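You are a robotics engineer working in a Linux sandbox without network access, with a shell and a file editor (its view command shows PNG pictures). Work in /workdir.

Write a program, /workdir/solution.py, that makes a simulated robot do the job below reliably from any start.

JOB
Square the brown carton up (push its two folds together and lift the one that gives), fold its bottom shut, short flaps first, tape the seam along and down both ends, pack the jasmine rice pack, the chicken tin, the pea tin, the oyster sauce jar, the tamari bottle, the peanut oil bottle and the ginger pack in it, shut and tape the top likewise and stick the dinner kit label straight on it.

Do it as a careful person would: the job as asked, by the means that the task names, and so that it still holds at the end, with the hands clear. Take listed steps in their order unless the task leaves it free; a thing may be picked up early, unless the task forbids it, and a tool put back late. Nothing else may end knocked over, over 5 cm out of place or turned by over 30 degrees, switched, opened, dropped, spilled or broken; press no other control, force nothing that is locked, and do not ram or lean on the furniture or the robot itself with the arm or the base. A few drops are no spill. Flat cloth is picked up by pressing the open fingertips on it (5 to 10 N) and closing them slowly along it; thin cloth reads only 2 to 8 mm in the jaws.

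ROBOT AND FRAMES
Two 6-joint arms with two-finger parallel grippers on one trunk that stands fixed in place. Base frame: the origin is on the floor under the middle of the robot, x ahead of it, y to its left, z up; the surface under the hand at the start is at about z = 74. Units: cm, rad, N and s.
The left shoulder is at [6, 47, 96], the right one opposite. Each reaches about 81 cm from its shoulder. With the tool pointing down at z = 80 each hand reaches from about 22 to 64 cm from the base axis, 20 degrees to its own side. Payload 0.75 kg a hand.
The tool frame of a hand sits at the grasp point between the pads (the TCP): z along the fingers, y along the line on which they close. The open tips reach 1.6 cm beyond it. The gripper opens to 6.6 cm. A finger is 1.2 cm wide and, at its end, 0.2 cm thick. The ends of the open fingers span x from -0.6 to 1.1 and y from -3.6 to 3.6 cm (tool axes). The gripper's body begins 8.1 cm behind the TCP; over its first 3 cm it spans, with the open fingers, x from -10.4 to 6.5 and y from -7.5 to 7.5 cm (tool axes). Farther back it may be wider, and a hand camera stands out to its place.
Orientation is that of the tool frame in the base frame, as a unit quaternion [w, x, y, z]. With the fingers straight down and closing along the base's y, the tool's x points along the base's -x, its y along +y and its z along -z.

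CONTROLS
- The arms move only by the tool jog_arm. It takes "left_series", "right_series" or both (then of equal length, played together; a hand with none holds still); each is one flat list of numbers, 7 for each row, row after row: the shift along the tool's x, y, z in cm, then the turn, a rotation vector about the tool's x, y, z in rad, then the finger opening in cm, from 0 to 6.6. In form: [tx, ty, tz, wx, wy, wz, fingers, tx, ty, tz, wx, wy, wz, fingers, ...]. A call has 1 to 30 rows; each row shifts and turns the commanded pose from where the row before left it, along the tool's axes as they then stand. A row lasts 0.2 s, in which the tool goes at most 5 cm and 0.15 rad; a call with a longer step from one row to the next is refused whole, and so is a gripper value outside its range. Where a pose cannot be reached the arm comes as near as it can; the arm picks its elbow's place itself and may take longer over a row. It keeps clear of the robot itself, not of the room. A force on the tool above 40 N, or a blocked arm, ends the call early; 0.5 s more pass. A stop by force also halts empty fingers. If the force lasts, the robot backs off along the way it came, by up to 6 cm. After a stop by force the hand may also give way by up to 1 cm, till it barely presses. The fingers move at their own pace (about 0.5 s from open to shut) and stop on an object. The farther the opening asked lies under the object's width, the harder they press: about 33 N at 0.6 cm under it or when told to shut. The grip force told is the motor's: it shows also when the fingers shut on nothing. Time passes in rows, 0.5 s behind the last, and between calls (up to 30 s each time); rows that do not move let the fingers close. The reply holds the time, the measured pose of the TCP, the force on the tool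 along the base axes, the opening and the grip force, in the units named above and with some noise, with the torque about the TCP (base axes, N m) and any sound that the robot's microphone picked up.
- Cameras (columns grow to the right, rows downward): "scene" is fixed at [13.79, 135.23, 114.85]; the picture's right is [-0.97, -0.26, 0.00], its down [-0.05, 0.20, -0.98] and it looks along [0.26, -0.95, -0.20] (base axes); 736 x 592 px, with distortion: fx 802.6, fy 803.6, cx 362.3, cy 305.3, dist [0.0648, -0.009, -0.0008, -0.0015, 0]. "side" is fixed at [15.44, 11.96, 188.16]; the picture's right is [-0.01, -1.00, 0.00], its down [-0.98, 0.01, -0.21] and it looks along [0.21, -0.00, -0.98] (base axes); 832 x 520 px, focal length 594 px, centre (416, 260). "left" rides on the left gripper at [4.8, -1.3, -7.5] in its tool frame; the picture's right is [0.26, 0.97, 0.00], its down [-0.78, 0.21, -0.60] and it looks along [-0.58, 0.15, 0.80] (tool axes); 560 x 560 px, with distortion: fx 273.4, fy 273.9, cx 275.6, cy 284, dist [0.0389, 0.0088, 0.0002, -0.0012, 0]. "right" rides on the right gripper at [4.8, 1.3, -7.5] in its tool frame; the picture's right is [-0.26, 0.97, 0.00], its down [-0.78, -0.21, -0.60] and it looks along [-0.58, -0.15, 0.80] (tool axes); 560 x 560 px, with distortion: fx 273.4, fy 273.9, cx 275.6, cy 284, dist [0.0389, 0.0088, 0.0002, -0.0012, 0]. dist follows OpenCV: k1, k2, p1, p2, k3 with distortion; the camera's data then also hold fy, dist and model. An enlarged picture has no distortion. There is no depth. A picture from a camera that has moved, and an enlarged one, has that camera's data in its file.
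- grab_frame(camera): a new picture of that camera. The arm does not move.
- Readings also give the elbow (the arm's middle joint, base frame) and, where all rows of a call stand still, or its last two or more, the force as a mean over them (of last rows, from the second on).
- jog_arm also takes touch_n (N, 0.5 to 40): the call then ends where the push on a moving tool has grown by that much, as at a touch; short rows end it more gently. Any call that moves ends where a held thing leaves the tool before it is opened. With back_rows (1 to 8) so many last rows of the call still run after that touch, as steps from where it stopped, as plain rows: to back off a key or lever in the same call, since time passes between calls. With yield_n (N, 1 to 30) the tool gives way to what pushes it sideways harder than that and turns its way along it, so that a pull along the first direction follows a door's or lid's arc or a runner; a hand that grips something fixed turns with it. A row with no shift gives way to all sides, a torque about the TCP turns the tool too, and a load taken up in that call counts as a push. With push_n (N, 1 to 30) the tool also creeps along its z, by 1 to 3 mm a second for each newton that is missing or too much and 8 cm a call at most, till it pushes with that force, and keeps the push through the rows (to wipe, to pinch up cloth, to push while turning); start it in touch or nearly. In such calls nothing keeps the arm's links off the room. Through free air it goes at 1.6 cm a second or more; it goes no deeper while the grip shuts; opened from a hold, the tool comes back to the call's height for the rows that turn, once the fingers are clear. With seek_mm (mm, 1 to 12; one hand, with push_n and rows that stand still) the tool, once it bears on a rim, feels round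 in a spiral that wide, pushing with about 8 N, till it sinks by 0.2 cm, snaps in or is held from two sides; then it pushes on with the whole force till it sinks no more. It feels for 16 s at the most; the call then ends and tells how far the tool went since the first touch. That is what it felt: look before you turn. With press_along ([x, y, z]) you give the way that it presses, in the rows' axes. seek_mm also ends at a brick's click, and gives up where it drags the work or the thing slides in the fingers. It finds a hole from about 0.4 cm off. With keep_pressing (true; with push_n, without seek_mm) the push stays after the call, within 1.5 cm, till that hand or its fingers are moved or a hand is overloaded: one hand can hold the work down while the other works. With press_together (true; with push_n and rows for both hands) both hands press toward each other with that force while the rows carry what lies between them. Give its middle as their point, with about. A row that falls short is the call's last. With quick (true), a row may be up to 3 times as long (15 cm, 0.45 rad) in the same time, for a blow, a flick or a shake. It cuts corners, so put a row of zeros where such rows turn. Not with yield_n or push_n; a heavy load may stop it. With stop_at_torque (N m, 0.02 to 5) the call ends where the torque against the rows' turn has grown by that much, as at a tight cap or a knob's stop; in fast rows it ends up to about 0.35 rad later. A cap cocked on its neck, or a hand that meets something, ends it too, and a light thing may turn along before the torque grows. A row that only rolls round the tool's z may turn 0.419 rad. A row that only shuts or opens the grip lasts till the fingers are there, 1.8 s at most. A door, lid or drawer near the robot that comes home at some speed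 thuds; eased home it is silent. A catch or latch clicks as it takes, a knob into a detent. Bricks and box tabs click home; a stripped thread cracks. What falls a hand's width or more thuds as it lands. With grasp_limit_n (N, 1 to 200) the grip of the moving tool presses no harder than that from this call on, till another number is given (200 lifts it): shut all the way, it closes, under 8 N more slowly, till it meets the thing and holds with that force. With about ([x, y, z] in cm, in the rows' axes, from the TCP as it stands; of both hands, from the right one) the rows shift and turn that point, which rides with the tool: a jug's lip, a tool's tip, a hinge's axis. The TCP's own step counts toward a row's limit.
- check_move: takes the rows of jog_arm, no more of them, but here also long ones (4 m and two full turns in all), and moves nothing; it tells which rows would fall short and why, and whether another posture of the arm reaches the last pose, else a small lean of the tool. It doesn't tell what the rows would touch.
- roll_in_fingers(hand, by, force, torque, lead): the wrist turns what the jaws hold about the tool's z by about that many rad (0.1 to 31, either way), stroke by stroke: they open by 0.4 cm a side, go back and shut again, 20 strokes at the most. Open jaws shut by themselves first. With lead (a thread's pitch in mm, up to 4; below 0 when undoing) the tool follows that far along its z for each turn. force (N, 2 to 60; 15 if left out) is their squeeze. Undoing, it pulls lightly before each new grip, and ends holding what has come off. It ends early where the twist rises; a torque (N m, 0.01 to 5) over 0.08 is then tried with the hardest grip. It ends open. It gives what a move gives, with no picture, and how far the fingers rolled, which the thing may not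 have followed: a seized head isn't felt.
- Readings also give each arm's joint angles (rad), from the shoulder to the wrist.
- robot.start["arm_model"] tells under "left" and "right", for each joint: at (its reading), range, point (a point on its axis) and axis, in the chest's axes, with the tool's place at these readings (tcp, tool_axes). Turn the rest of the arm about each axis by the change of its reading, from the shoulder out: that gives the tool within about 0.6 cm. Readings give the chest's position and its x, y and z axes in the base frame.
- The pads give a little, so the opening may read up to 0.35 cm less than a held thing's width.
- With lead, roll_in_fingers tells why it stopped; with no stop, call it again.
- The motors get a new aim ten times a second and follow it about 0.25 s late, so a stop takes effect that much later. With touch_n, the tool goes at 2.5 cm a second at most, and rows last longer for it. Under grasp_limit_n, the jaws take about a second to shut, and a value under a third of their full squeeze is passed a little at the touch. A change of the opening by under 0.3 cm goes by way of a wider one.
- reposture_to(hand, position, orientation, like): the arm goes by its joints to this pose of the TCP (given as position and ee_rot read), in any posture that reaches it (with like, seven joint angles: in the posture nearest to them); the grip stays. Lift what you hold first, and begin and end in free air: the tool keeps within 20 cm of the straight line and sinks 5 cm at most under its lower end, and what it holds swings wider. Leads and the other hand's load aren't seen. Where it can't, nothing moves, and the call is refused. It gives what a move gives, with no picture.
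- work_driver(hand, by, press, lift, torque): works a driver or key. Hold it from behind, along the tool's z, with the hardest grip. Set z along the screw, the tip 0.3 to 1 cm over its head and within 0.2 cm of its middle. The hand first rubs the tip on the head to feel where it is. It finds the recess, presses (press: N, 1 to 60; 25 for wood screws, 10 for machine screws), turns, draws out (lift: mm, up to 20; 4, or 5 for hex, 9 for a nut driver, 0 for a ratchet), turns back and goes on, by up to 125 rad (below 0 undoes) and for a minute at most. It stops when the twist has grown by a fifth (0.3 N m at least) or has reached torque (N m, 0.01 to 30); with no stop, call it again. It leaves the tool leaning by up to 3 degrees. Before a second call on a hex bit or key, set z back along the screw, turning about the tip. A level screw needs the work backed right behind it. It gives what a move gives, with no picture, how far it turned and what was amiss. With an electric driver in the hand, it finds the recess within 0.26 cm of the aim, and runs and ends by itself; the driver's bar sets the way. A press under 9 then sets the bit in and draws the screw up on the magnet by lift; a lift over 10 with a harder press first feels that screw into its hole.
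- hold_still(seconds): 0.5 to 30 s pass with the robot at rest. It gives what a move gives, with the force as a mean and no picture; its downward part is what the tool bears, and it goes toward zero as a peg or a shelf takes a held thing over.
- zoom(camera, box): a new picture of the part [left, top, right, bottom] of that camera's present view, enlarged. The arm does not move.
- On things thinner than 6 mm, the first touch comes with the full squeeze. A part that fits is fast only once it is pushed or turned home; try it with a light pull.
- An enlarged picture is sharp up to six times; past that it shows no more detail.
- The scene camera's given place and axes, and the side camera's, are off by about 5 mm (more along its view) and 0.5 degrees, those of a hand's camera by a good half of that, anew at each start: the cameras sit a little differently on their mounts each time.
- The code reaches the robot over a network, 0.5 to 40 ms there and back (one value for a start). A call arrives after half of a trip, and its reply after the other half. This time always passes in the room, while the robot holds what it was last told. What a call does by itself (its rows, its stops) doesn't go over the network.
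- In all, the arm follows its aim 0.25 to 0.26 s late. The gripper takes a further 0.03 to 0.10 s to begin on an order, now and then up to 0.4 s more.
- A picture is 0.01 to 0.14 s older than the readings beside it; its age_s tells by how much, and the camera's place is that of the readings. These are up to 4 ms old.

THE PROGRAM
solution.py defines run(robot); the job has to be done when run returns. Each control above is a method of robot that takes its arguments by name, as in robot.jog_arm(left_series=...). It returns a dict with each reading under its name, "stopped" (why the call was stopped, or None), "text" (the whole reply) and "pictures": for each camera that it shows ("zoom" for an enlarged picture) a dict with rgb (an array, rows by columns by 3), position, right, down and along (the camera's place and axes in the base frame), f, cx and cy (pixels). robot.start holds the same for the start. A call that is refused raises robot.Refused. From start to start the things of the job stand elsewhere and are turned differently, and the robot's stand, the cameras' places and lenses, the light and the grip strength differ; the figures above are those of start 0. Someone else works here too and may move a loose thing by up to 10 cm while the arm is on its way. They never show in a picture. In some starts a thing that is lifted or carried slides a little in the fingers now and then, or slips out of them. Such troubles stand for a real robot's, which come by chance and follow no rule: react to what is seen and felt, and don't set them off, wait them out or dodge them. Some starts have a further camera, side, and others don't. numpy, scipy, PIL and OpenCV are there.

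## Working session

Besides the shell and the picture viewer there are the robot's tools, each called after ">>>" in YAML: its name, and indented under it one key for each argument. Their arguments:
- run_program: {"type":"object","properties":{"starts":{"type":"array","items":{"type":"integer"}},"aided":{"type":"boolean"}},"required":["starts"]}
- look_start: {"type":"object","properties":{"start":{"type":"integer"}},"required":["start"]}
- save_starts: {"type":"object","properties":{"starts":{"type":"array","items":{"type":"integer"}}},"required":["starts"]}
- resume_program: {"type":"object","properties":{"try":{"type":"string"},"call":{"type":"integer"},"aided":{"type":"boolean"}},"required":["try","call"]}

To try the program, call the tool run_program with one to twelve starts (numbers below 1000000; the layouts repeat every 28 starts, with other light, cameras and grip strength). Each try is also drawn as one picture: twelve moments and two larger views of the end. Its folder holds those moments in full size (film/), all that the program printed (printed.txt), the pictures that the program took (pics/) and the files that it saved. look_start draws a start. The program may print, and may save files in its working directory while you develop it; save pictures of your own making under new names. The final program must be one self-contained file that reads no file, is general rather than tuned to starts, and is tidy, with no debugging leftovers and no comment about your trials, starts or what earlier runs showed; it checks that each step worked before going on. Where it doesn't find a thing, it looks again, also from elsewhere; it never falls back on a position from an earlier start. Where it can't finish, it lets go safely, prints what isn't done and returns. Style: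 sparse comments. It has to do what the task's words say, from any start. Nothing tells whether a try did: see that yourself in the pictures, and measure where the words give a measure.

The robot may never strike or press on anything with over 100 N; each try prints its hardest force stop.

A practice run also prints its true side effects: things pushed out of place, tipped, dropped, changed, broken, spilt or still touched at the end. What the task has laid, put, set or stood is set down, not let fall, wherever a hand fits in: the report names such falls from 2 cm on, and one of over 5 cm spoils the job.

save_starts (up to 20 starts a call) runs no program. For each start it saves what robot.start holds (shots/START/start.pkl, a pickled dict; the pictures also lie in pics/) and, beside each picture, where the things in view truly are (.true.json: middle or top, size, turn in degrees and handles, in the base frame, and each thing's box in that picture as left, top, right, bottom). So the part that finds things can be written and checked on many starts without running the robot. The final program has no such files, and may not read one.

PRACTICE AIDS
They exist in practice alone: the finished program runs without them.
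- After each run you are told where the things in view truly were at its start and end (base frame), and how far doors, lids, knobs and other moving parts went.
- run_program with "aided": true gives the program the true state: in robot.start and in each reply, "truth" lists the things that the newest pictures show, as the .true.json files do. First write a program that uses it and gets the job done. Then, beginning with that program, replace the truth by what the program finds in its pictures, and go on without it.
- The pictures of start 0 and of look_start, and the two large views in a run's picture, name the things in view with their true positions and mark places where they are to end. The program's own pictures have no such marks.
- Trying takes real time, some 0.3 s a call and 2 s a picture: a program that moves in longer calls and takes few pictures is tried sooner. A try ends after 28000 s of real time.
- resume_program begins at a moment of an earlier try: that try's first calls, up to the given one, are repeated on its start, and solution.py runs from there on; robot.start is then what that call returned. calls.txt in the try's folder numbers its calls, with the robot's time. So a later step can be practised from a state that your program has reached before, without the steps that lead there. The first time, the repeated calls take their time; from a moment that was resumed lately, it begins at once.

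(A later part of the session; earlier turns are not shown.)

```bash
cd /workdir; cat src/c_motion.py; cat dev/hook.py; cat dev/extra.py; cat rep.sh mv.sh tm.sh
```

```text
# ---- Motion ----

# How far each joint yields to the arm's weight, to its friction and to a load.
DROOP = vec(0, 2.7, 2, 5, 4, 0) / 1000
DRAG = vec(4, 16, 10, 5, 6, 5) / 1000
GIVE = vec(5, 8, 6, 40, 40, 55) / 1000
RAISE = vec(0, -1, 0, 0, 0, 0)


class Arm:
    def __init__(self, hands, side):
        self.hands, self.side, self.sign = hands, side, 1 if side == 'left' else -1
        self.errors, self.grip = np.zeros(18), OPEN
        self.carry()
        self.read(hands.robot.start)
        self.resync()
        self.home = self.solve(tip((34, 42 * self.sign, 106), lean(15, X), -X))

    def read(self, reply):
        s = -self.sign
        self.reading = np.delete(reply[self.side + '_joint angles'], 2) * (s, 1, 1, s, 1, s)
        self.gap, self.squeeze = reply[self.side + '_finger_gap'], reply[self.side + '_grip_force']

    def carry(self, thing=None, weight=0.0):
        self.held, self.weight, self.point = thing, weight, 1.6 * Z
        self.width, self.source = (self.gap, self.goal) if thing else (0, None)
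        self.hold = inv(self.goal) @ thing.frame if thing else np.eye(4)
        self.load = [part.moved(inv(self.goal)) for part in thing.parts()] if thing else []

    def check_load(self):
        if self.held and self.gap < self.width / 3:
            self.held.frame = pose((self.goal - self.source)[:3, 3] * (0.7, 0.7, 0)) @ self.source @ self.hold
            self.held.lost = True
            self.carry()
            raise Trouble('something slipped out of the fingers')
        if self.held:
            self.held.frame = self.goal @ self.hold

    def offset(self, q, errors=None):
        """How far the joints truly are from their readings."""
        errors = self.errors if errors is None else errors
        return np.radians(errors[:6] + errors[6:12] * weight_torques(self.side, q))

    def moment(self, T, force):
        centre = self.load[0].frame[:3, 3] if self.load else Z
        return np.cross(T[:3, :3] @ self.point, force) + np.cross(T[:3, :3] @ centre, self.weight * Z)

    def support(self, q):
        """What the command needs on top of a posture to bear the arm and its load, and to push with its point."""
        wrench = np.r_[self.weight * Z + self.force, self.moment(chain(self.side, q)[0], self.force)]
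        return GIVE * (jacobian(self.side, q).T @ wrench) / 100 - DROOP * weight_torques(self.side, q)

    def resync(self):
        self.force, self.push = np.zeros((2, 3))
        self.sent = chain(self.side, self.reading + self.support(self.reading))[0]
        self.q = self.reading + self.offset(self.reading)
        self.drag, self.trim = np.zeros((2, 6))

    @property
    def goal(self):
        return chain(self.side, self.q)[0]

    @property
    def at(self):
        return chain(self.side, self.reading + self.offset(self.reading))[0]

    @property
    def lag(self):
        return self.at[:3, 3] - self.goal[:3, 3]

    def parts(self, q):
        T = chain(self.side, q)[0]
        return arm_parts(self.side, q, max(self.gap, self.grip)) + [part.moved(T) for part in self.load]

    def solve(self, T, like=np.zeros(6)):
        options = [q for q in postures(self.side, T) if ease(q - self.offset(q)) > 0]
        require(options, f'the {self.side} hand cannot reach {T[:3, 3].round()}')
        return min(options, key=lambda q: np.abs(q - like).sum())

    def within_reach(self, T):
        outward = unit((apply(T, -HAND * Z) - SHOULDER[self.side]) * (1, 1, 0))
        return pose(-1.2 * max(0, stretch(self.side, T) - 59) * outward) @ T

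    def room(self, way, q):
        """How near the joints come to their ends along a list of poses, begun in a posture."""
        least = ease(q - self.offset(q))
        for A, B in zip(way, way[1:]):
            count = int(max(np.array(apart(A, B)) / (4, 0.2))) + 1
            for t in np.arange(1, count + 1) / count:
                before, q = q, min(postures(self.side, blend(A, B, t)), key=lambda p: np.abs(p - q).sum(), default=None)
                if q is None or np.abs(q - before).max() > 0.8:
                    return -1
                least = min(least, ease(q - self.offset(q)))
        return least

    def entry(self, way):
        """The room along a list of poses and the posture to begin it in."""
        rated = [(self.room(way, q), q) for q in postures(self.side, way[0])]
        return max(rated, key=lambda r: min(r[0], 0.15) - np.abs(r[1] - self.q).sum() / 200, default=(-1, None))

    def row(self, q, remaining):
        self.force = self.force + (self.push - self.force) / (remaining if self.push.any() else min(2, remaining))
        self.drag = np.clip(self.drag + (q - self.q) / 0.008, -1, 1)
        self.trim = self.trim * np.exp(-norm(q - self.q) / 0.5)
        self.q = q
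        step = inv(self.sent) @ chain(self.side, q - self.offset(q) + self.support(q) + DRAG * self.drag + self.trim)[0]
        slide, spin = step[:3, 3], rotvec(step[:3, :3])
        slide, spin = slide / max(1, norm(slide) / 4.99), spin / max(1, norm(spin) / 0.149)
        self.sent = self.sent @ pose(slide, rot(spin))
        return [float(v) for v in (*slide, *spin, self.grip)]

    def move(self, *way, speed=18.0, push=0 * Z):
        self.hands.move({self: way}, speed, lambda s: push)

    def slide(self, *offset, **options):
        self.move(shift(*offset) @ self.goal, **options)

    def back(self, distance, **options):
        self.move(self.goal @ shift(0, 0, -distance), **options)

    def fingers(self, gap):
        self.grip = min(gap, OPEN)
        self.hands.follow({self: [self.q]})

    def clasp(self, width, name):
        self.fingers(0)
        require(max(0.1, width - 0.7) < self.gap < width + 0.6, f'the fingers missed the {name}')

    def correct(self, share=0.9):
        """Takes the present lag out of the moves that follow, except along a push."""
        lag = self.q - self.reading - self.offset(self.reading)
        if self.push.any():
            J, along = jacobian(self.side, self.q), unit(self.push)
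            depth = np.r_[along, np.cross(self.goal[:3, :3] @ self.point, along)] @ J @ lag
            lag = lag - np.linalg.solve(J, np.r_[depth * along, 0, 0, 0])
        self.trim = np.clip(self.trim + share * lag, -0.04, 0.04)

    def track(self, corners):
        """The rows of a way by the joints; while the wrist passes through straight, no other joint moves."""
        rows = []
        for a, b in zip(corners, corners[1:]):
            if a[4] * b[4] < 0 and (a != b).sum() > 1:
                straight = a + (b - a) * a[4] / (a[4] - b[4])
                rows += self.track([a, *[straight + np.clip(q, -0.3, 0.3) * np.eye(6)[4] for q in (a, b)], b])
                continue
            way = [chain(self.side, q)[0] for q in np.linspace(a, b, 9)]
            count = max(np.abs(b - a).max() / 0.2, 8 * (np.array([apart(*pair) for pair in zip(way, way[1:])]) / (4.2, 0.13)).max())
            rows += list(np.linspace(a, b, int(count) + 2)[1:])
        return rows

    def detours(self, end):
        middle = (self.q + end) / 2
        yield []
        for height in (0.12, 0.25, 0.45):
            yield [middle + height * RAISE]
            yield [self.q + height * RAISE, end + height * RAISE]
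        for height in (0, 0.2, 0.4):
            yield [self.q + height * RAISE, self.home, end + height * RAISE]
        rng = np.random.default_rng(0)
        for _ in range(150):
            yield [q + RAISE * rng.uniform(0, 0.3) + rng.normal(0, spread, 6) * (0.5, 0.3, 0.5, 1, 1, 1)
                   for q, spread in ((self.q, 0.15), (middle, 0.6), (end, 0.15))]

    def route(self, end):
        """A track to a posture round what is in the way; the berth narrows only toward the two ends."""
        obstacles = self.hands.obstacles(self)
        first, last = (clearances(self.parts(q), obstacles) for q in (self.q, end))
        widest = np.where(np.minimum(first, last) < -1, np.minimum(first, last), 3)
        best, chosen = -1.5, None
        for vias in self.detours(end):
            if any(ease(q) < min(0.1, ease(self.q), ease(end)) for q in vias):
                continue
            track = self.track([self.q, *vias, end])
            spare = 0
            for k, q in enumerate(track):
                berth = np.minimum(widest, np.minimum(first + 0.7 * k, last + 0.7 * (len(track) - k - 2)))
                spare = min(spare, (clearances(self.parts(q), obstacles) - berth).min())
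                if spare <= best:
                    break
            else:
                best, chosen = spare, track
                if best > -0.1:
                    break
        require(chosen, f'the {self.side} hand finds no free way')
        return chosen

    def travel(self, end):
        self.push = 0 * Z
        require(any(self.hands.play({self: self.route(end)}) for _ in range(3)), f'the {self.side} hand is held up')

    def reach(self, *way):
        """Travels to the first of some poses, in a posture from which the rest can be followed."""
        room, q = self.entry(way)
        require(room > 0, f'the {self.side} hand cannot work at {way[-1][:3, 3].round()}')
        self.travel(q)

    def park(self):
        self.grip = self.grip if self.held else OPEN
        if np.abs(self.q - self.home).max() > 0.01:
            self.travel(self.home)


class Hands:
    def __init__(self, robot):
        self.robot, self.heard = robot, ''
        self.left, self.right = self.arms = [Arm(self, side) for side in SIDES]

    def other(self, arm):
        return self.arms[arm is self.left]

    def obstacles(self, arm):
        return FURNITURE + self.other(arm).parts(self.other(arm).q)

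    def note(self, reply):
        self.heard += str(reply.get('heard', ''))
        for arm in self.arms:
            arm.read(reply)
        return reply['stopped'] or next((key for key in reply if 'out of reach' in key), None)

    def wait(self, seconds):
        self.note(self.robot.hold_still(seconds=seconds))

    def play(self, tracks):
        """Sends joint tracks of equal length; False if the robot stopped short."""
        count = len(next(iter(tracks.values())))
        for first in range(0, count, 30):
            rows = range(first, min(first + 30, count))
            series = {arm.side + '_series': [v for k in rows for v in arm.row(track[k], count - k)] for arm, track in tracks.items()}
            stop = self.note(self.robot.jog_arm(**series))
            for arm in tracks:
                if stop:
                    arm.resync()
                elif np.abs(arm.q - arm.reading).max() > 1.5:
                    arm.q = arm.solve(arm.goal, arm.reading)
            for arm in self.arms:
                arm.check_load()
            if stop:
                return False
        return True

    def follow(self, tracks):
        """Plays tracks, and goes on more slowly after a stop, which the joints' friction alone can cause."""
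        pushes = {arm: arm.push for arm in tracks}
        for _ in range(3):
            for arm in tracks:
                arm.push = pushes[arm]
            if self.play(tracks):
                return
            done = sum(norm(np.array(track) - arm.q) for arm, track in tracks.items()).argmin()
            tracks = {arm: [q for pair in zip([arm.q, *track[done:]], track[done:]) for q in np.linspace(*pair, 3)[1:]]
                      for arm, track in tracks.items()}
        raise Trouble('a hand is held up')

    def move(self, ways, speed=18.0, push=None):
        """Moves one hand or both straight through their lists of poses, leg for leg, while a push builds up or fades."""
        for arm in ways:
            arm.push = push(arm.sign) if push else 0 * Z
        legs = max(len(way) for way in ways.values())
        ways = {arm: [arm.goal, *way] + [way[-1]] * (legs - len(way)) for arm, way in ways.items()}
        pace = vec(0.2 * speed, min(0.12, 0.02 * speed))
        clock = np.cumsum([0] + [1e-3 + max((apart(*way[k:k + 2]) / pace).max() for way in ways.values()) for k in range(legs)])
        rows = int(max(clock[-1], *[norm(arm.push - arm.force) / 4 for arm in ways])) + 1
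        moments = np.interp(np.linspace(0, clock[-1], rows + 1)[1:], clock, np.arange(legs + 1)) - 1e-9
        tracks = {arm: [arm.q] for arm in ways}
        for (arm, way), s in itertools.product(ways.items(), moments):
            tracks[arm].append(arm.solve(blend(way[int(s)], way[int(s) + 1], s % 1), tracks[arm][-1]))
            require(np.abs(tracks[arm][-1] - tracks[arm][-2]).max() < 2, f'the {arm.side} wrist is at its end')
        self.follow({arm: track[1:] for arm, track in tracks.items()})

    def both(self, way, speed=18.0, push=None):
        """Moves each hand through the poses that a function gives for its side, 1 or -1."""
        self.move({arm: way(arm.sign) for arm in self.arms}, speed, push)


# ======== development harness ========
import pickle, os, sys, time, traceback
np.set_printoptions(precision=1, suppress=True, linewidth=250)
_LOG = open('log.txt', 'w'); _CALLS = open('moves.txt', 'w')
def log(*a): print(*a, file=_LOG, flush=True); print(*a, file=_CALLS, flush=True)
def fmt(v): return '(' + ','.join('%.1f' % x for x in v) + ')'
class _Robot:
    def __init__(s, robot): s.r = robot; s.start = robot.start; s.Refused = robot.Refused; s.n = 0; s.truth = {}; s.now = {}; s.last = robot.start; s.see(robot.start)
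    def see(s, r): s.now = {t['name']: t for t in r.get('truth') or []}; s.truth.update(s.now)
    def __getattr__(s, name):
        def call(**k):
            s.n += 1; r = getattr(s.r, name)(**k); s.see(r)
            if name in ('jog_arm', 'hold_still'): s.last = r
            if r['stopped']: log('   !!', s.n, r['stopped'])
            extra = {a: b for a, b in r.items() if a not in ('stopped', 'text', 'time', 'chest position', 'chest axes', 'pictures', 'truth', 'taken', 'stops so far') and 'stopped' not in a and not a.startswith(('left_', 'right_'))}
            extra = {a: b for a, b in extra.items() if 'joints allow' not in a}
            if extra and name != 'zoom': (log if set(extra) - {'heard'} or 'thud' in str(extra) else lambda *a: print(*a, file=_CALLS))('   --', s.n, extra)
            return r
        return call
def _where(): return ' '.join(f'{f.name}:{f.lineno}' for f in traceback.extract_stack()[:-2] if f.filename == __file__ and f.lineno > _FIRST and f.lineno < _LAST and f.name not in ('run', '<lambda>', 'attempt'))
def _state():
    o = []
    for n, t in R.now.items():
        if 'now' in t and 'carton' in n: o.append('S=%.0f' % (180 - t['now'] if 'back' in n else t['now']) if 'wall' in n else ''.join(w[0] for w in n.split()[2:4]) + '=%.0f' % t['now'] if abs(t['now']) > 1.5 else '')
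    t = R.now.get('brown carton')
    return ' '.join(sorted(set(o))) + (f" C{fmt(t['centre'])} y{t['yaw']:g} t{t['tilt']:g}" if t else '')
def _wrap(owner, name):
    def deco(f):
        old = getattr(owner, name) if owner else globals()[name]
        new = lambda *a, **k: f(old, *a, **k)
        setattr(owner, name, new) if owner else globals().__setitem__(name, new)
    return deco
@_wrap(Hands, 'play')
def _(old, c, tracks, *a, **k):
    try: return old(c, tracks, *a, **k)
    finally:
        print(R.n, R.last['time'], _where(), *[f"| {a.side[0]} {fmt(a.at[:3,3])} e{fmt(a.lag)} F{np.round(R.last[a.side+'_contact_force']).astype(int).tolist()} g{a.gap}{_feel(a)}" for a in tracks], _state(), file=_CALLS, flush=True)
        for a, t in tracks.items():
            if np.abs(t[-1] - a.reading).max() > 1.5 and not R.last['stopped']: log('   branch', R.n, t[-1], a.reading)
class _P(pickle.Pickler):
    def persistent_id(s, o): return o.__name__ if isinstance(o, type) and globals().get(o.__name__) is o else 'R' if o is R else None
class _U(pickle.Unpickler):
    def persistent_load(s, n): return globals()[n]
def _dump(name, o): _P(open(name + '.pk', 'wb')).dump(o)
def _pstate(p): return {**vars(p), 'rgb': cv2.imencode('.jpg', p.rgb[..., ::-1], [1, 97])[1], 'clear': cv2.imencode('.png', p.clear)[1]}
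def _pset(p, d): vars(p).update(d, rgb=np.ascontiguousarray(cv2.imdecode(d['rgb'], 1)[..., ::-1]), clear=cv2.imdecode(d['clear'], 0))
Picture.__getstate__, Picture.__setstate__ = _pstate, _pset
_SEEN = []; _FITS = []; _ALL = []
@_wrap(Cell, 'picture')
def _(old, c, *a, **k):
    p = old(c, *a, **k); p.n = R.n; p.truth = dict(R.now); p.where = _where(); _SEEN[:] = [p]; _dump(f'p{R.n:04d}', p); return p
@_wrap(None, 'fit')
def _(old, *a, **k):
    r = old(*a, **k); _FITS[:] = [r]; _ALL.append(r); return r
_Q = [0]
@_wrap(None, 'refine')
def _(old, *a, **k):
    r = old(*a, **k); _Q[0] = r[1]; return r
def _draw(name, parts):
    p = _SEEN[0]; im = p.rgb[..., ::-1].copy()
    for u in Outline(p, parts, 2).pixels: cv2.circle(im, tuple(np.rint(u).astype(int).tolist()), 1, (0, 255, 0), -1)
    cv2.putText(im, f'{START} {R.n} {name}', (5, 25), 0, .8, (0, 255, 255), 2); cv2.imwrite(f'v_{R.n:04d}_{name}.jpg', im)
def _off(th):
    n = {'tape gun': 'red tape gun', 'label feeder': 'dinner kit label'}.get(th.name, th.name); t = R.truth.get(n)
    if not t or th.frame is None: return f'{th.name[:4]} ?'
    c = th.frame @ shift(0, 0, 0 if 'label' in n else 2.9 if 'gun' in n else th.height / 2)
    return f"{th.name[:4]}{fmt(c[:2,3]-t['centre'][:2])}" + ('' if th.round else '%.0f' % wrap(bearing(th.frame[:3, 0]) - t['yaw'] - 90 * ('label' in n), 180)) + (f" TILT{t['tilt']}" if t['tilt'] > 3 else '')
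def _coff(c):
    t = R.now.get('brown carton')
    return f"at{fmt(c.carton.frame[:2,3])} y{c.carton.yaw:.0f} S{c.carton.corner:.0f} {c.carton.upper.round().astype(int).tolist()} " + (f"err{fmt(c.carton.wall(LEFT)[:3,3]-t['centre'])}{wrap(c.carton.yaw-t['yaw'],180):.0f}" if t else '')
@_wrap(Cell, 'measure')
def _(old, c, *a, **k):
    try: return old(c, *a, **k)
    finally: log('  measure', R.n, 'sup %.2f/%d' % _FITS[0][1:] if _FITS else '', _coff(c), '|', _state().split(' C(')[0]); _SEEN and _draw('carton', c.carton.parts())
@_wrap(Cell, 'sight')
def _(old, c, th, *a, **k):
    r = old(c, th, *a, **k); (log if r > 1 else lambda *a: print(*a, file=_CALLS))('  sight', R.n, 'q%.2f moved %.1f' % (_Q[0], r), _off(th)); _draw(th.name[:4].strip(), th.parts()); return r
@_wrap(Cell, 'calibrate')
def _(old, c):
    try: return old(c)
    finally: log('  calibrate sup %.2f' % _FITS[0][1], fmt(c.left.errors[:6]), fmt(c.right.errors[:6]), c.carton and _coff(c))
@_wrap(None, 'gauge_gun')
def _(old, c, *a, **k):
    try: return old(c, *a, **k)
    finally:
        _draw('gun', tape_shape(c.right.at @ c.right.hold) + c.carton.parts()); H = c.right.hold @ GUN_GRASP; log('  gun', R.n, fmt(H[:3, 3]), fmt(np.degrees(rotvec(H[:3, :3]))), 'sup %.2f' % _FITS[0][1], _feel(c.right))
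@_wrap(None, 'place')
def _(old, *a, **k):
    th = next(x for x in a if isinstance(x, Arm)).held; r = old(*a, **k); log('  placed', R.n, fmt(th.frame[:2, 3]), _off(th)); return r
@_wrap(None, 'let_go')
def _(old, c, *a, **k):
    e = sys.exc_info()[1]; e and log('  RETRY', R.n, str(e)[:90], [(x.name, x.lineno) for x in traceback.extract_tb(e.__traceback__) if _FIRST < x.lineno < _LAST][1:]); e and snap('retry', (42, 10, 85), 35); return old(c, *a, **k)
@_wrap(None, 'tape_shares')
def _(old, c, *a, **k):
    r = old(c, *a, **k); log('  tape', R.n, np.round(r, 2).tolist()); return r
@_wrap(None, 'label')
def _(old, c, *a, **k):
    try: return old(c, *a, **k)
    finally: t = R.truth.get('dinner kit label'); log('  label', [(fmt(f[0]), round(f[1], 2)) for f in _ALL[-3:]], t and (fmt(apply(inv(c.carton.top), t['centre'])), t['yaw'], t['tilt']), c.carton.yaw, _state())
def _roller(a):
    t, b = R.now.get('red tape gun'), R.now.get('brown carton'); G = a.at @ a.hold; c = a.hands.carton
    if not t or not b: return ''
    u, v = unit(apply(G, (0, 0, 2.9)) - apply(G, (-9.35, -1.7, 2.9))), unit(np.array(t['centre']) - t['handles'][0]); Q = rot(np.cross(u, v)) @ G[:3, :3]
    yaw = c.yaw + wrap(b['yaw'] - c.yaw, 180); side = np.sign(apply(inv(c.frame), b['centre'])[1]); T = spot(*b['centre'], yaw) @ shift(-8 * side * cos(c.corner), -8.16 * side, 5.6)
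    return 'T' + fmt(apply(inv(T), t['centre'] + Q @ (14.1, -5, 0))) + 't%d' % t['tilt']
def _feel(a):
    c = a.hands
    return (' R' + fmt(apply(inv(c.carton.top), (a.at @ a.hold @ ROLLER)[:3, 3])) + _roller(a) if a.held is c.gun else '') + _feel2(a)
def _feel2(a):
    if not a.push.any(): return ''
    J = jacobian(a.side, a.reading); n = unit(a.push); j = (J.T @ np.r_[n, np.cross(a.at[:3, :3] @ a.point, n)] / 100 * GIVE / DRAG)
    d = (a.q - a.offset(a.q) - a.reading + a.trim + 0 * DRAG * a.drag) / DRAG
    return ' P%.0f%+.1f' % (norm(a.push), j @ d / (j @ j))
def snap(name, at=None, size=22, cam='scene'):
    p = R.r.start['pictures'].get(cam) or _CAMS[cam]; d = np.array(at) - p['position']; z = d @ p['along']; u = p['cx'] + p['f'] * (d @ p['right']) / z; v = p['cy'] + p['f'] * (d @ p['down']) / z; s = p['f'] * size / z; H, W = p['rgb'].shape[:2]
    im = R.zoom(camera=cam, box=[max(0, u - s), max(0, v - s * H / W), min(W, u + s), min(H, v + s * H / W)])['pictures']['zoom']['rgb'][..., ::-1].copy()
    cv2.putText(im, f'{START} {R.n} {name}', (5, 25), 0, .8, (0, 255, 255), 2); cv2.imwrite(f'v_{R.n:04d}_{name}.jpg', im)
START = int(os.getcwd().split('start')[-1]) if 'start' in os.getcwd() else -1
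def run(robot):
    global R, _CAMS
    R = _Robot(robot); first = 0; t0 = time.time(); _CAMS = robot.start.get('pictures')
    if robot.start['time'] > 0: first, R.n, R.truth, _CAMS, cell = _U(open(f'/workdir/runs/{RESUME[START]}.pk', 'rb')).load()
    else: cell = Cell(R)
    for o, fresh in zip([cell, *cell.arms], (lambda c: [c, *c.arms])(Cell(R))): vars(o).update({k: v for k, v in vars(fresh).items() if k not in vars(o)})
    for k, (name, step) in list(enumerate(steps(cell)))[first:STOP]:
        try: attempt(cell, step)
        except Exception as e:
            log('FAIL', k, name, repr(e), [(x.name, x.lineno) for x in traceback.extract_tb(e.__traceback__) if x.lineno < _LAST][-5:]); snap('fail', (42, 0, 85), 35); return
        cell.wait(.5); _dump(f'm{k+1}', (k + 1, R.n, R.truth, _CAMS, cell)); log(f'# m{k+1} call {R.n} t {R.last["time"]:.0f} real {time.time()-t0:.0f} {name}')
        if k == 0:
            log('  front', cell.front, 'edge', cell.edge, *map(_off, cell.things))
            pickle.dump({'edge': cell.edge, 'front': cell.front, **{t.name: t.frame for t in cell.things}}, open(f'/workdir/data/lay{START%28}.pkl', 'wb'))
    log('DONE')
@_wrap(None, 'peel_label')
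def _(old, c, *a, **k):
    r = old(c, *a, **k); c.picture(c.right); snap('peeled', c.right.at[:3, 3] - 8 * Z, 20); return r
#!/bin/bash
# rep.sh NNN [pattern]
for d in $(ls -d /workdir/runs/$1_* | sort -t t -k3 -n); do echo "== ${d##*/} $(grep '^# m' $d/log.txt | tail -1)"; grep -E "${2:-RETRY|FAIL|DONE|  tape |moved|branch|thud}" $d/log.txt | sed 's/; the commanded pose.*one//; s/ (the readings are from after the stop)//' | cut -c1-230; done
#!/bin/bash
d=${1:-$(ls -d /workdir/runs/* | tail -1)}; cut -c1-240 $d/moves.txt | sed 's/roll:[0-9]*//; s/ *S=[0-9].*C(/ C(/; s/^\([0-9]*\) [0-9.]* /\1 /; s/ t90$//'
#!/bin/bash
grep -E 'R\(.*T\(|rip|snap|  tape ' runs/$1/moves.txt | sed -E "s/^([0-9]+) .*F(\[[^]]*\]) g([0-9.]*) R/\1 R/; s/ +S=.*C\(/ C(/; s/ t90$//; s/,(87|79)\.[0-9]\) y/) /; s/.*-- [0-9]+ \{'heard': (.*)\}/  \1/; s/ +gun [0-9]+ .*sup/ gauge/" | awk '{ if ($0 ~ /^  /) printf "%s", $0; else printf "\n%s", $0 }' | sed -E 's/ \([^)]*\)//g; s/["'"'"']//g'
```

```bash
cd /workdir; for s in 11 14 15; do echo "== $s"; grep -E "  gun |FAIL" runs/074_start$s/log.txt | cut -c1-200; ./tm.sh 074_start$s; echo; ls runs/074_start$s/v_*gun.jpg; done
```

```text
== 11
  gun 213 (-3.7,0.1,0.1) (2.7,-3.6,0.8) sup 0.47  R(9.5,1.1,8.4)T(11.6,2.2,3.4)t96
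  gun 216 (-3.7,0.1,0.1) (2.7,-3.6,0.8) sup 0.40  R(9.1,-0.6,3.9)T(12.8,0.3,-1.5)t92
FAIL 7 tape the bottom Trouble('the roller of the tape gun is not to be seen') [('attempt', 1872), ('tape', 1743), ('run_gun', 1691), ('gauge_gun', 1619), ('require', 21)]

209 R(39.8,-22.2,-10.7)T(37.3,-19.3,-13.2)t99 C(42.5,1.8) 147 t84
210 R(40.1,-22.0,6.9)T(37.5,-19.1,4.4)t100 C(42.5,1.8) 147 t84
211 R(10.2,-0.3,4.6)T(11.5,1.6,3.3)t97 C(42.5,1.8) 147 t84
 gauge 0.47  R(9.5,1.1,8.4)T(11.6,2.2,3.4)t96
214 R(9.1,-0.5,4.0)T(12.5,0.5,-1.3)t92 C(42.4,1.8) 147 t84
 gauge 0.40  R(9.1,-0.6,3.9)T(12.8,0.3,-1.5)t92
runs/074_start11/v_0213_gun.jpg
runs/074_start11/v_0216_gun.jpg
== 14
  gun 243 (0.8,0.1,0.4) (0.3,-3.8,-0.5) sup 0.41  R(8.9,1.4,3.9)T(9.0,1.7,3.8)t95
  gun 246 (0.8,0.1,0.5) (0.2,-3.6,-0.8) sup 0.43  R(9.2,-0.1,3.4)T(9.2,-0.0,3.4)t91
  gun 257 (0.1,0.1,0.7) (0.0,-3.7,0.1) sup 0.41  R(9.4,-0.0,4.4)T(9.9,0.2,3.2)t92
  gun 334 (-0.0,0.0,0.0) (0.0,-0.0,-0.0) sup 0.29  R(8.9,-0.1,5.0)T(8.6,1.3,4.2)t97
FAIL 7 tape the bottom Trouble('the roller of the tape gun is not to be seen') [('attempt', 1872), ('tape', 1743), ('run_gun', 1687), ('gauge_gun', 1619), ('require', 21)]

239 R(35.5,-14.4,-10.5)T(35.6,-12.5,-11.1)t93 C(44.7,4.9) 148
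240 R(35.9,-14.4,7.1)T(35.8,-12.4,6.4)t93 C(44.7,4.9) 148
241 R(9.0,-0.3,4.8)T(9.0,1.3,3.9)t96 C(44.7,4.9) 148
 gauge 0.41  R(8.9,1.4,3.9)T(9.0,1.7,3.8)t95
244 R(8.9,-0.1,3.4)T(9.1,0.2,3.3)t91 C(44.7,4.9) 148
 gauge 0.43  R(9.2,-0.1,3.4)T(9.2,-0.0,3.4)t91
247 R(14.8,-0.6,-1.9)T(15.1,-0.3,-2.0)t93 C(44.7,4.9) 148  rip
248 R(12.3,-0.6,-3.8)T(12.7,-0.5,-4.2)t91 P2-1.2 C(44.7,4.9) 148
249 R(12.2,-0.7,-3.6)T(12.6,-0.4,-4.1)t91 P4-1.9 C(44.6,4.8) 148
250 R(12.1,-0.7,-3.2)T(12.7,-0.3,-4.1)t92 P5-2.4 C(44.6,4.8) 148
251 R(11.6,-0.7,-2.0)T(12.6,-0.4,-3.9)t92 P5-2.8 C(44.6,4.8) 148  rip
252 R(11.5,-0.4,-0.1)T(12.6,-0.4,-2.4)t92 P5-1.8 C(44.5,4.8) 148
253 R(11.3,-0.5,1.3)T(12.6,-0.4,-1.7)t92 P5-2.0 C(44.5,4.8) 148
254 R(14.8,-0.0,3.7)T(16.1,-0.0,0.9)t92 C(44.6,4.8) 148
255 R(9.7,-0.3,3.7)T(9.9,0.4,3.3)t92 C(44.6,4.8) 148
 gauge 0.41  R(9.4,-0.0,4.4)T(9.9,0.2,3.2)t92
258 R(10.0,-0.4,2.7)T(10.6,-0.3,1.6)t92 C(44.6,4.8) 148  rip
259 R(10.1,-0.3,2.3)T(10.7,-0.1,1.4)t93 P3-0.1 C(44.9,4.9) 147
260 R(10.0,-0.4,2.2)T(10.5,-0.2,1.4)t93 P6+1.3 C(44.9,4.9) 147
261 R(10.0,-0.6,2.1)T(10.2,-0.6,1.3)t92 P8+0.0 C(44.9,4.9) 147  rip
262 R(8.3,-0.8,2.2)T(8.6,-1.3,1.4)t90 P8-5.1 C(44.9,4.9) 147  rip
263 R(3.7,-0.6,2.0)T(4.2,-1.3,1.3)t89 P8-3.9 C(44.9,4.9) 147
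264 R(-0.4,-0.7,2.1)T(-0.0,-1.8,1.4)t88 P8-4.7 C(44.9,4.9) 147
266 R(-4.4,-0.7,2.1)T(-3.9,-1.9,1.3)t89 P8-3.9 C(44.9,5.0) 147  snap
270 R(-7.6,-0.7,2.0)T(-7.1,-1.8,1.3)t89 P8-3.0 C(44.9,4.9) 147
271 R(-9.7,-0.8,2.1)T(-9.2,-1.9,1.3)t89 P8-3.2 C(44.9,4.9) 147
272 R(-14.2,-0.1,3.3)T(-13.4,-1.5,2.5)t90 C(44.9,5.0) 147
273 R(-14.4,-0.4,-0.5)T(-13.3,-1.6,-0.8)t91 C(44.9,5.0) 147
274 R(-12.5,-0.5,-1.7)T(-12.5,-1.8,-3.8)t90 P2-0.2 C(44.9,5.0) 147
275 R(-11.5,-0.5,0.3)T(-12.5,-1.8,-3.7)t91 P4+0.2 C(44.9,5.0) 147
276 R(-10.9,-0.6,1.8)T(-12.3,-1.9,-3.5)t91 P5+0.1 C(44.9,5.0) 147
277 R(-10.6,-0.6,3.1)T(-12.3,-2.2,-3.6)t92 P5+1.6 C(44.9,5.1) 147
278 R(-10.8,-0.5,2.4)T(-12.2,-2.3,-4.3)t92 P5+1.2 C(45.0,5.1) 147
279 R(-10.9,-0.6,1.0)T(-12.4,-2.5,-5.7)t91 P5+0.6 C(45.0,5.1) 147
280 R(-14.4,-0.8,-1.4)T(-17.4,-2.6,-7.0)t91 C(45.0,5.1) 147
281 R(-10.9,-1.3,3.5)T(-12.4,-3.2,-2.7)t92 P3+2.0 C(45.0,5.1) 147
282 R(-10.8,-1.4,4.0)T(-12.3,-3.1,-2.5)t92 P5+1.8 C(45.0,5.1) 147
283 R(-10.7,-1.5,4.1)T(-12.4,-3.2,-2.7)t91 P7+0.1 C(45.0,5.1) 147
284 R(-10.8,-1.3,4.1)T(-12.3,-2.9,-2.8)t92 P7-0.6 C(45.0,5.1) 147
285 R(-10.7,-1.2,2.7)T(-12.2,-2.8,-4.1)t92 P7-1.2 C(45.0,5.1) 147
286 R(-10.8,-1.1,1.5)T(-12.3,-2.8,-5.4)t92 P7-0.0 C(45.0,5.1) 147
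287 R(-14.3,0.5,-1.2)T(-17.4,-1.3,-6.8)t91 C(45.0,5.1) 147  rip
288 R(-10.9,0.3,3.3)T(-12.4,-1.5,-2.8)t91 P3+2.1 C(45.0,5.1) 147
289 R(-10.7,0.1,3.9)T(-12.3,-1.6,-2.7)t92 P6+1.5 C(45.0,5.1) 147
290 R(-10.6,-0.0,4.0)T(-12.3,-1.7,-2.6)t92 P8-0.0 C(45.0,5.1) 147
291 R(-10.5,-0.0,4.3)T(-12.3,-1.8,-2.7)t94 P8-2.3 C(45.0,5.1) 147  rip
292 R(-10.6,0.1,3.1)T(-12.4,-1.8,-4.2)t92 P8-2.0 C(45.0,5.1) 147
293 R(-10.6,0.1,1.5)T(-12.3,-1.6,-5.5)t93 P8-1.5 C(45.0,5.1) 147  snap
294 R(-17.9,-0.2,5.1)T(-19.8,-0.8,3.8)t92 C(45.0,5.1) 147
295 R(35.0,-12.9,7.8)T(37.7,-15.6,7.4)t86 C(45.0,5.1) 147
296 R(35.0,-12.8,-9.5)T(37.6,-15.5,-9.9)t87 C(45.0,5.1) 147
297 R(34.5,-11.1,-17.3)T(36.0,-10.0,-16.2)t12 C(45.0,5.1) 147  tape 314 [0.44, 1.0, 0.78]
330 R(37.9,-15.6,-10.2)T(37.4,-14.4,-10.7)t93 C(44.4,6.2) 148
331 R(38.0,-15.6,7.2)T(37.6,-14.3,6.8)t93 C(44.4,6.2) 148
332 R(8.9,-0.2,5.0)T(8.5,1.2,4.2)t97 C(44.4,6.2) 148
 gauge 0.29  R(8.9,-0.1,5.0)T(8.6,1.3,4.2)t97
runs/074_start14/v_0243_gun.jpg
runs/074_start14/v_0246_gun.jpg
runs/074_start14/v_0257_gun.jpg
runs/074_start14/v_0334_gun.jpg
== 15
  gun 252 (0.9,-0.1,0.2) (0.4,-5.2,0.6) sup 0.42  R(8.7,1.3,3.7)T(9.1,1.6,3.7)t96
  gun 255 (0.8,-0.2,0.2) (0.6,-5.3,0.6) sup 0.45  R(9.2,-0.4,3.8)T(9.6,-0.2,3.8)t90
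  gun 266 (0.8,-0.2,0.2) (0.6,-5.3,0.6) sup 0.39  R(9.4,-0.6,3.6)T(10.0,-0.3,3.1)t89
FAIL 7 tape the bottom Trouble('the roller of the tape gun is not to be seen') [('attempt', 1872), ('tape', 1743), ('run_gun', 1699), ('gauge_gun', 1619), ('require', 21)]

248 R(36.6,-24.0,-10.5)T(36.9,-22.1,-11.2)t93 C(44.2,6.1) 149
249 R(37.0,-24.1,6.7)T(37.4,-22.2,6.2)t94 C(44.2,6.1) 149
250 R(8.9,-0.7,4.5)T(9.2,1.2,3.7)t96 C(44.2,6.1) 149
 gauge 0.42  R(8.7,1.3,3.7)T(9.1,1.6,3.7)t96
253 R(8.7,-0.4,3.7)T(9.2,-0.1,3.6)t90 C(44.2,6.1) 149
 gauge 0.45  R(9.2,-0.4,3.8)T(9.6,-0.2,3.8)t90
256 R(14.5,-0.8,-2.2)T(14.8,-0.6,-2.3)t92 C(44.2,6.1) 149  rip
257 R(12.2,-0.6,-3.8)T(12.7,-0.3,-4.3)t91 P2+0.6 C(44.2,6.1) 149
258 R(12.2,-0.7,-3.7)T(12.6,-0.5,-4.2)t91 P4+0.3 C(44.2,6.1) 149
259 R(12.1,-0.7,-3.4)T(12.6,-0.5,-4.0)t91 P6+0.0 C(44.2,6.1) 149
260 R(11.8,-0.8,-2.5)T(12.6,-0.5,-3.9)t91 P6-1.5 C(44.1,6.0) 149  rip
261 R(11.5,-0.5,-0.0)T(12.6,-0.4,-2.5)t91 P6-0.8 C(44.1,6.0) 149
262 R(11.2,-0.5,1.6)T(12.5,-0.3,-2.1)t91 P6-1.2 C(44.1,6.0) 149
263 R(14.6,-0.1,3.6)T(16.3,0.1,-0.0)t91 C(44.1,6.0) 149
264 R(9.4,-0.5,3.6)T(10.0,-0.3,3.1)t89 C(44.1,6.0) 149
 gauge 0.39  R(9.4,-0.6,3.6)T(10.0,-0.3,3.1)t89
runs/074_start15/v_0252_gun.jpg
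runs/074_start15/v_0255_gun.jpg
runs/074_start15/v_0266_gun.jpg
```

```bash
cd /workdir; cat src/d_vision.py | sed -n 1,150p; cat dev/vt.py
```

```text
# ---- Pictures ----

MOUNT = {'left': pose((4.8, -1.3, -7.5), aim(vec(-0.577, 0.153, 0.802), vec(0.257, 0.966, 0))),
         'right': pose((4.8, 1.3, -7.5), aim(vec(-0.577, -0.153, 0.802), vec(-0.257, 0.966, 0)))}

# Ranges of hue, saturation and brightness, the last relative to the table's.
ANY = (-360, 360)
COLOURS = {'brown': ((22, 39), (0.25, 0.62), (0.25, 2.5)), 'amber': ((22, 34), (0.48, 1), (0.3, 2.5)),
           'yellow': ((36, 48), (0.45, 1), (0.3, 2.5)), 'rust': ((8, 18), (0.42, 1), (0.3, 2.5)),
           'red': ((-14, 7), (0.35, 1), (0.3, 2.5)), 'green': ((90, 150), (0.25, 1), (0.2, 2.5)),
           'blue': ((205, 232), (0.38, 1), (0.3, 2.5)), 'purple': ((260, 305), (0.25, 1), (0.25, 2.5)),
           'black': (ANY, (0, 0.35), (0.01, 0.38)), 'sauce': (ANY, (0, 0.7), (0.01, 0.42)),
           'metal': (ANY, (0, 0.22), (0.35, 9)), 'white': (ANY, (0, 0.18), (0.7, 9))}


def nudge(six):
    return pose(six[:3], rot(np.radians(six[3:])))


def match(hsv, colour):
    """How well each pixel fits a colour, from 0 to 1."""
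    (h0, h1), (s0, s1), (v0, v1) = COLOURS[colour]
    h, s, v = np.moveaxis(hsv, -1, 0)
    hue = ((h1 - h0) / 2 - np.abs(wrap(h - (h0 + h1) / 2, 360))) / 4
    light = np.minimum(np.log((v + 1e-3) / v0), np.log(v1 / (v + 1e-3))) / 0.4
    return np.clip(1 + np.minimum(np.minimum(hue, light), np.minimum(s - s0, s1 - s) / 0.1), 0, 1)


class Picture:
    def __init__(self, data, arm, hiding=()):
        self.rgb = np.ascontiguousarray(data['rgb'])
        self.focal, self.centre = vec(data['f'], data.get('fy') or data['f']), vec(data['cx'], data['cy'])
        self.dist = np.zeros(5) if data.get('dist') is None else vec(*data['dist'])
        self.arm, self.reading, self.hiding = arm, arm.reading, list(hiding)
        self.place = self.placed(arm.errors)
        self.clear = self.beside_fingers(arm.gap)
        pixels = self.rgb[::6, ::6][self.clear[::6, ::6] > 0].astype(np.float32) + 1
        plain = pixels[pixels.min(1) / pixels.max(1) >= min(0.78, np.quantile(pixels.min(1) / pixels.max(1), 0.9))]
        order = np.argsort(plain.sum(1))
        self.white = plain[order[len(order) // 2:len(order) * 9 // 10]].mean(0)

    def placed(self, errors):
        return chain(self.arm.side, self.reading + self.arm.offset(self.reading, errors))[0] @ MOUNT[self.arm.side] @ nudge(errors[12:])

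    def beside_fingers(self, gap):
        clear = np.zeros(self.rgb.shape[:2], np.uint8)
        clear[2:-2, 2:-2] = 1
        finger = [(x, gap / 2 + y, z) for xs, thick, z in (((-0.5, 1), 0.3, 1.7), ((-2.2, 2.2), 2.5, -3.9), ((-2.8, 2.8), 2.5, -7))
                  for x in xs for y in (0, thick)]
        for s in (-1, 1):
            outline = self.project(np.array(finger) * (1, s, 1), MOUNT[self.arm.side])
            cv2.fillConvexPoly(clear, cv2.convexHull(outline.astype(np.int32)), 0)
            cv2.polylines(clear, [cv2.convexHull(outline.astype(np.int32))], True, 0, int(self.focal[0] / 12))
        return clear

    def project(self, points, place=None):
        c = apply(inv(self.place if place is None else place), points)
        depth = np.maximum(c[..., 2], 1e-3)
        x, y = np.clip(c[..., 0] / depth, -9, 9), np.clip(c[..., 1] / depth, -9, 9)
        k1, k2, p1, p2, _ = self.dist
        r = np.minimum(x * x + y * y, 2.5)
        gain = 1 + k1 * r + k2 * r * r
        bent = [x * gain + 2 * p1 * x * y + p2 * (r + 2 * x * x), y * gain + p1 * (r + 2 * y * y) + 2 * p2 * x * y]
        return np.stack(bent, -1) * self.focal + self.centre

    def rays(self, pixels):
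        K = np.array([[self.focal[0], 0, self.centre[0]], [0, self.focal[1], self.centre[1]], [0, 0, 1]])
        flat = cv2.undistortPoints(np.array(pixels, float).reshape(-1, 1, 2), K, self.dist)[:, 0]
        return unit(np.column_stack([flat, np.ones(len(flat))]) @ self.place[:3, :3].T)

    def pick(self, image, pixels):
        u, v = np.moveaxis(np.clip(np.rint(pixels).astype(int), 0, np.array(image.shape[1::-1]) - 1), -1, 0)
        return image[v, u]

    def hsv(self, colours):
        colours = np.asarray(colours, np.float32) / self.white
        return cv2.cvtColor(colours.reshape(-1, 1, 3), cv2.COLOR_RGB2HSV).reshape(colours.shape)

    def shows(self, colour):
        return match(self.hsv(cv2.blur(self.rgb, (2, 2))[::2, ::2]), colour)

    def sees(self, points, parts=()):
        """Which points lie in the picture with nothing in front of them."""
        eye = self.place[:3, 3]
        depth = cast(self.hiding + list(parts), eye, unit(points - eye))[1]
        return (self.pick(self.clear, self.project(points)) > 0) & (depth > norm(points - eye) - 0.2)


class Outline:
    """The visible edges of some parts in a picture, and how edge-like the picture is across each."""

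    def __init__(self, picture, parts, reach):
        self.picture = picture
        eye = picture.place[:3, 3]
        edges = [part.edges(eye, 1.5 if part.colour == 'brown' else 0.7) for part in parts]
        self.owner = np.concatenate([np.full(len(points), k) for k, (points, _) in enumerate(edges)])
        self.local, ahead = (np.vstack(a) for a in zip(*edges))
        points = self.points(parts)
        pixels = picture.project(points)
        along = unit(picture.project(self.points(parts, 0.01 * ahead)) - pixels)
        normal = along[:, ::-1] * (1, -1)
        behind = [cast(parts, eye, picture.rays(pixels + s * normal)) for s in (-2.5, 2.5)]
        flip = behind[0][1] > behind[1][1]
        normal[flip] *= -1
        colours = np.array([part.colour for part in parts] + [''])
        inner, outer = (colours[np.where(flip, behind[1 - k][0], behind[k][0])] for k in (0, 1))
        crease = (inner == outer) & (np.abs(behind[0][1] - behind[1][1]) < 2)
        keep = picture.sees(points + 0.15 * unit(eye - points), parts) & (inner != '') & ~crease
        self.owner, self.local, self.pixels, self.normal = self.owner[keep], self.local[keep], pixels[keep], normal[keep]
        self.steps = np.arange(-reach - 3, reach + 3.1, 0.5)
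        self.peaks = self.edginess(along[keep], inner[keep], (inner != outer)[keep]) if keep.any() else np.zeros((0, len(self.steps)))

    def points(self, parts, offset=0):
        frames, halves = np.array([p.frame for p in parts])[self.owner], np.array([p.half for p in parts])[self.owner]
        return np.einsum('nij,nj->ni', frames[:, :3, :3], (self.local + offset) * halves) + frames[:, :3, 3]

    def moved(self, parts, place=None):
        return ((self.picture.project(self.points(parts), place) - self.pixels) * self.normal).sum(1)

    def edginess(self, along, inner, distinct):
        picture = self.picture
        grid = self.pixels[:, None] + self.steps[:, None] * self.normal[:, None]
        rgb = np.mean([cv2.remap(picture.rgb, (grid + t * along[:, None]).astype(np.float32), None, cv2.INTER_LINEAR)
                       for t in (-1.5, 0, 1.5)], 0)
        rgb = cv2.GaussianBlur(rgb, (7, 1), 1.4)
        before, after = np.roll(rgb, 5, 1), np.roll(rgb, -5, 1)
        slope = (np.roll(rgb, -2, 1) - np.roll(rgb, 2, 1)) / picture.white
        strength = norm(slope - 0.6 * slope.mean(-1, keepdims=True))
        peaks = (strength > np.roll(strength, 1, 1)) & (strength >= np.roll(strength, -1, 1))
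        peaks = peaks * np.tanh(strength / (0.01 + 0.04 * ((before + after) / picture.white).mean(-1))) ** 2
        for colour in set(inner):
            rows = inner == colour
            peaks[rows] *= match(picture.hsv(before[rows]), colour)
            peaks[rows] *= 1 - 0.7 * distinct[rows, None] * match(picture.hsv(after[rows]), colour)
        peaks[:, :5] = peaks[:, -5:] = 0
        return peaks * picture.pick(picture.clear, grid)


def fit(pictures, build, guess, spread, blurs=(8, 3, 1.2), placing=None):
    """Adjusts the values that build a shape until its edges lie on those in the pictures.

    Returns the values, the share of edge points that found an edge, and how many there were.
    """
    guess, spread = vec(*guess), vec(*spread)
    scaled = np.zeros(len(guess))
    for blur, finer in zip(blurs, blurs[1:] + blurs[-1:]):
        values = guess + scaled * spread
        if placing:
            for picture in pictures:
                picture.place = placing(picture, values)
"""offline vision test helpers"""
import sys,pickle,time,os; sys.path[:0]=['/workdir','/workdir/dev']
import build; open('/workdir/dev/prog.py','w').write(build.source())
from prog import *
np.set_printoptions(precision=2,suppress=True,linewidth=200)
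class A:
    gap=6.6
    def __init__(s,side): s.side=side; s.errors=np.zeros(18)
    def offset(s,q,e): return np.radians(e[:6]+e[6:12]*weight_torques(s.side,q))
def survey(s,errors=None):
    D,T=pickle.load(open(f'/workdir/data/survey{s}.pkl','rb')); arms={k:A(k) for k in SIDES}; P=[]
    if errors is not None: arms['left'].errors,arms['right'].errors=errors[:18],errors[18:36]
    for k,d,q in D:
        arms[k].reading=q[k]; o=SIDES[k=='left']; P.append(Picture(d,arms[k],arm_parts(o,q[o],6.6)))
    return P,T
def draw(p,parts,im=None,col=(0,255,0)):
    im=p.rgb.copy() if im is None else im
    for u in Outline(p,parts,2).pixels: im[tuple(np.clip(np.rint(u[::-1]).astype(int),0,559))]=col
    return im
def crop(p,im,at,size,out=240):
    u=p.project(np.array(at)); r=max(10,p.focal[0]*size/norm(at-p.place[:3,3])); M=np.array([[out/2/r,0,out/2-u[0]*out/2/r],[0,out/2/r,out/2-u[1]*out/2/r]])
    return cv2.warpAffine(im,M,(out,out),flags=cv2.INTER_LINEAR)
def sheet(ims,cols,f='/workdir/v/a.jpg'):
    ims=ims+[ims[0]*0]*(-len(ims)%cols); cv2.imwrite(f,np.vstack([np.hstack(ims[i:i+cols]) for i in range(0,len(ims),cols)])[...,::-1],[1,92])
STARTS=(1,9,14,15,16,20,21,25)
def tpose(T,n): t=T[n]; return spot(*t['centre'][:2],74,t['yaw']+90*('label' in n))
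import prog,glob
class U(pickle.Unpickler):
    def persistent_load(s,n): return getattr(prog,n,None)
def _pset(p,d): vars(p).update(d,rgb=np.ascontiguousarray(cv2.imdecode(d['rgb'],1)[...,::-1]),clear=cv2.imdecode(d['clear'],0))
Picture.__setstate__=_pset
def load(f): return U(open(f if f[0]=='/' else f'/workdir/runs/{f}.pk','rb')).load()
def pics(run,word=''): return [p for p in map(load,sorted(glob.glob(f'/workdir/runs/{run}/p[0-9]*.pk'))) if word in p.where]
def small(im,n=330): return cv2.resize(im,(n,n),interpolation=cv2.INTER_AREA)
```

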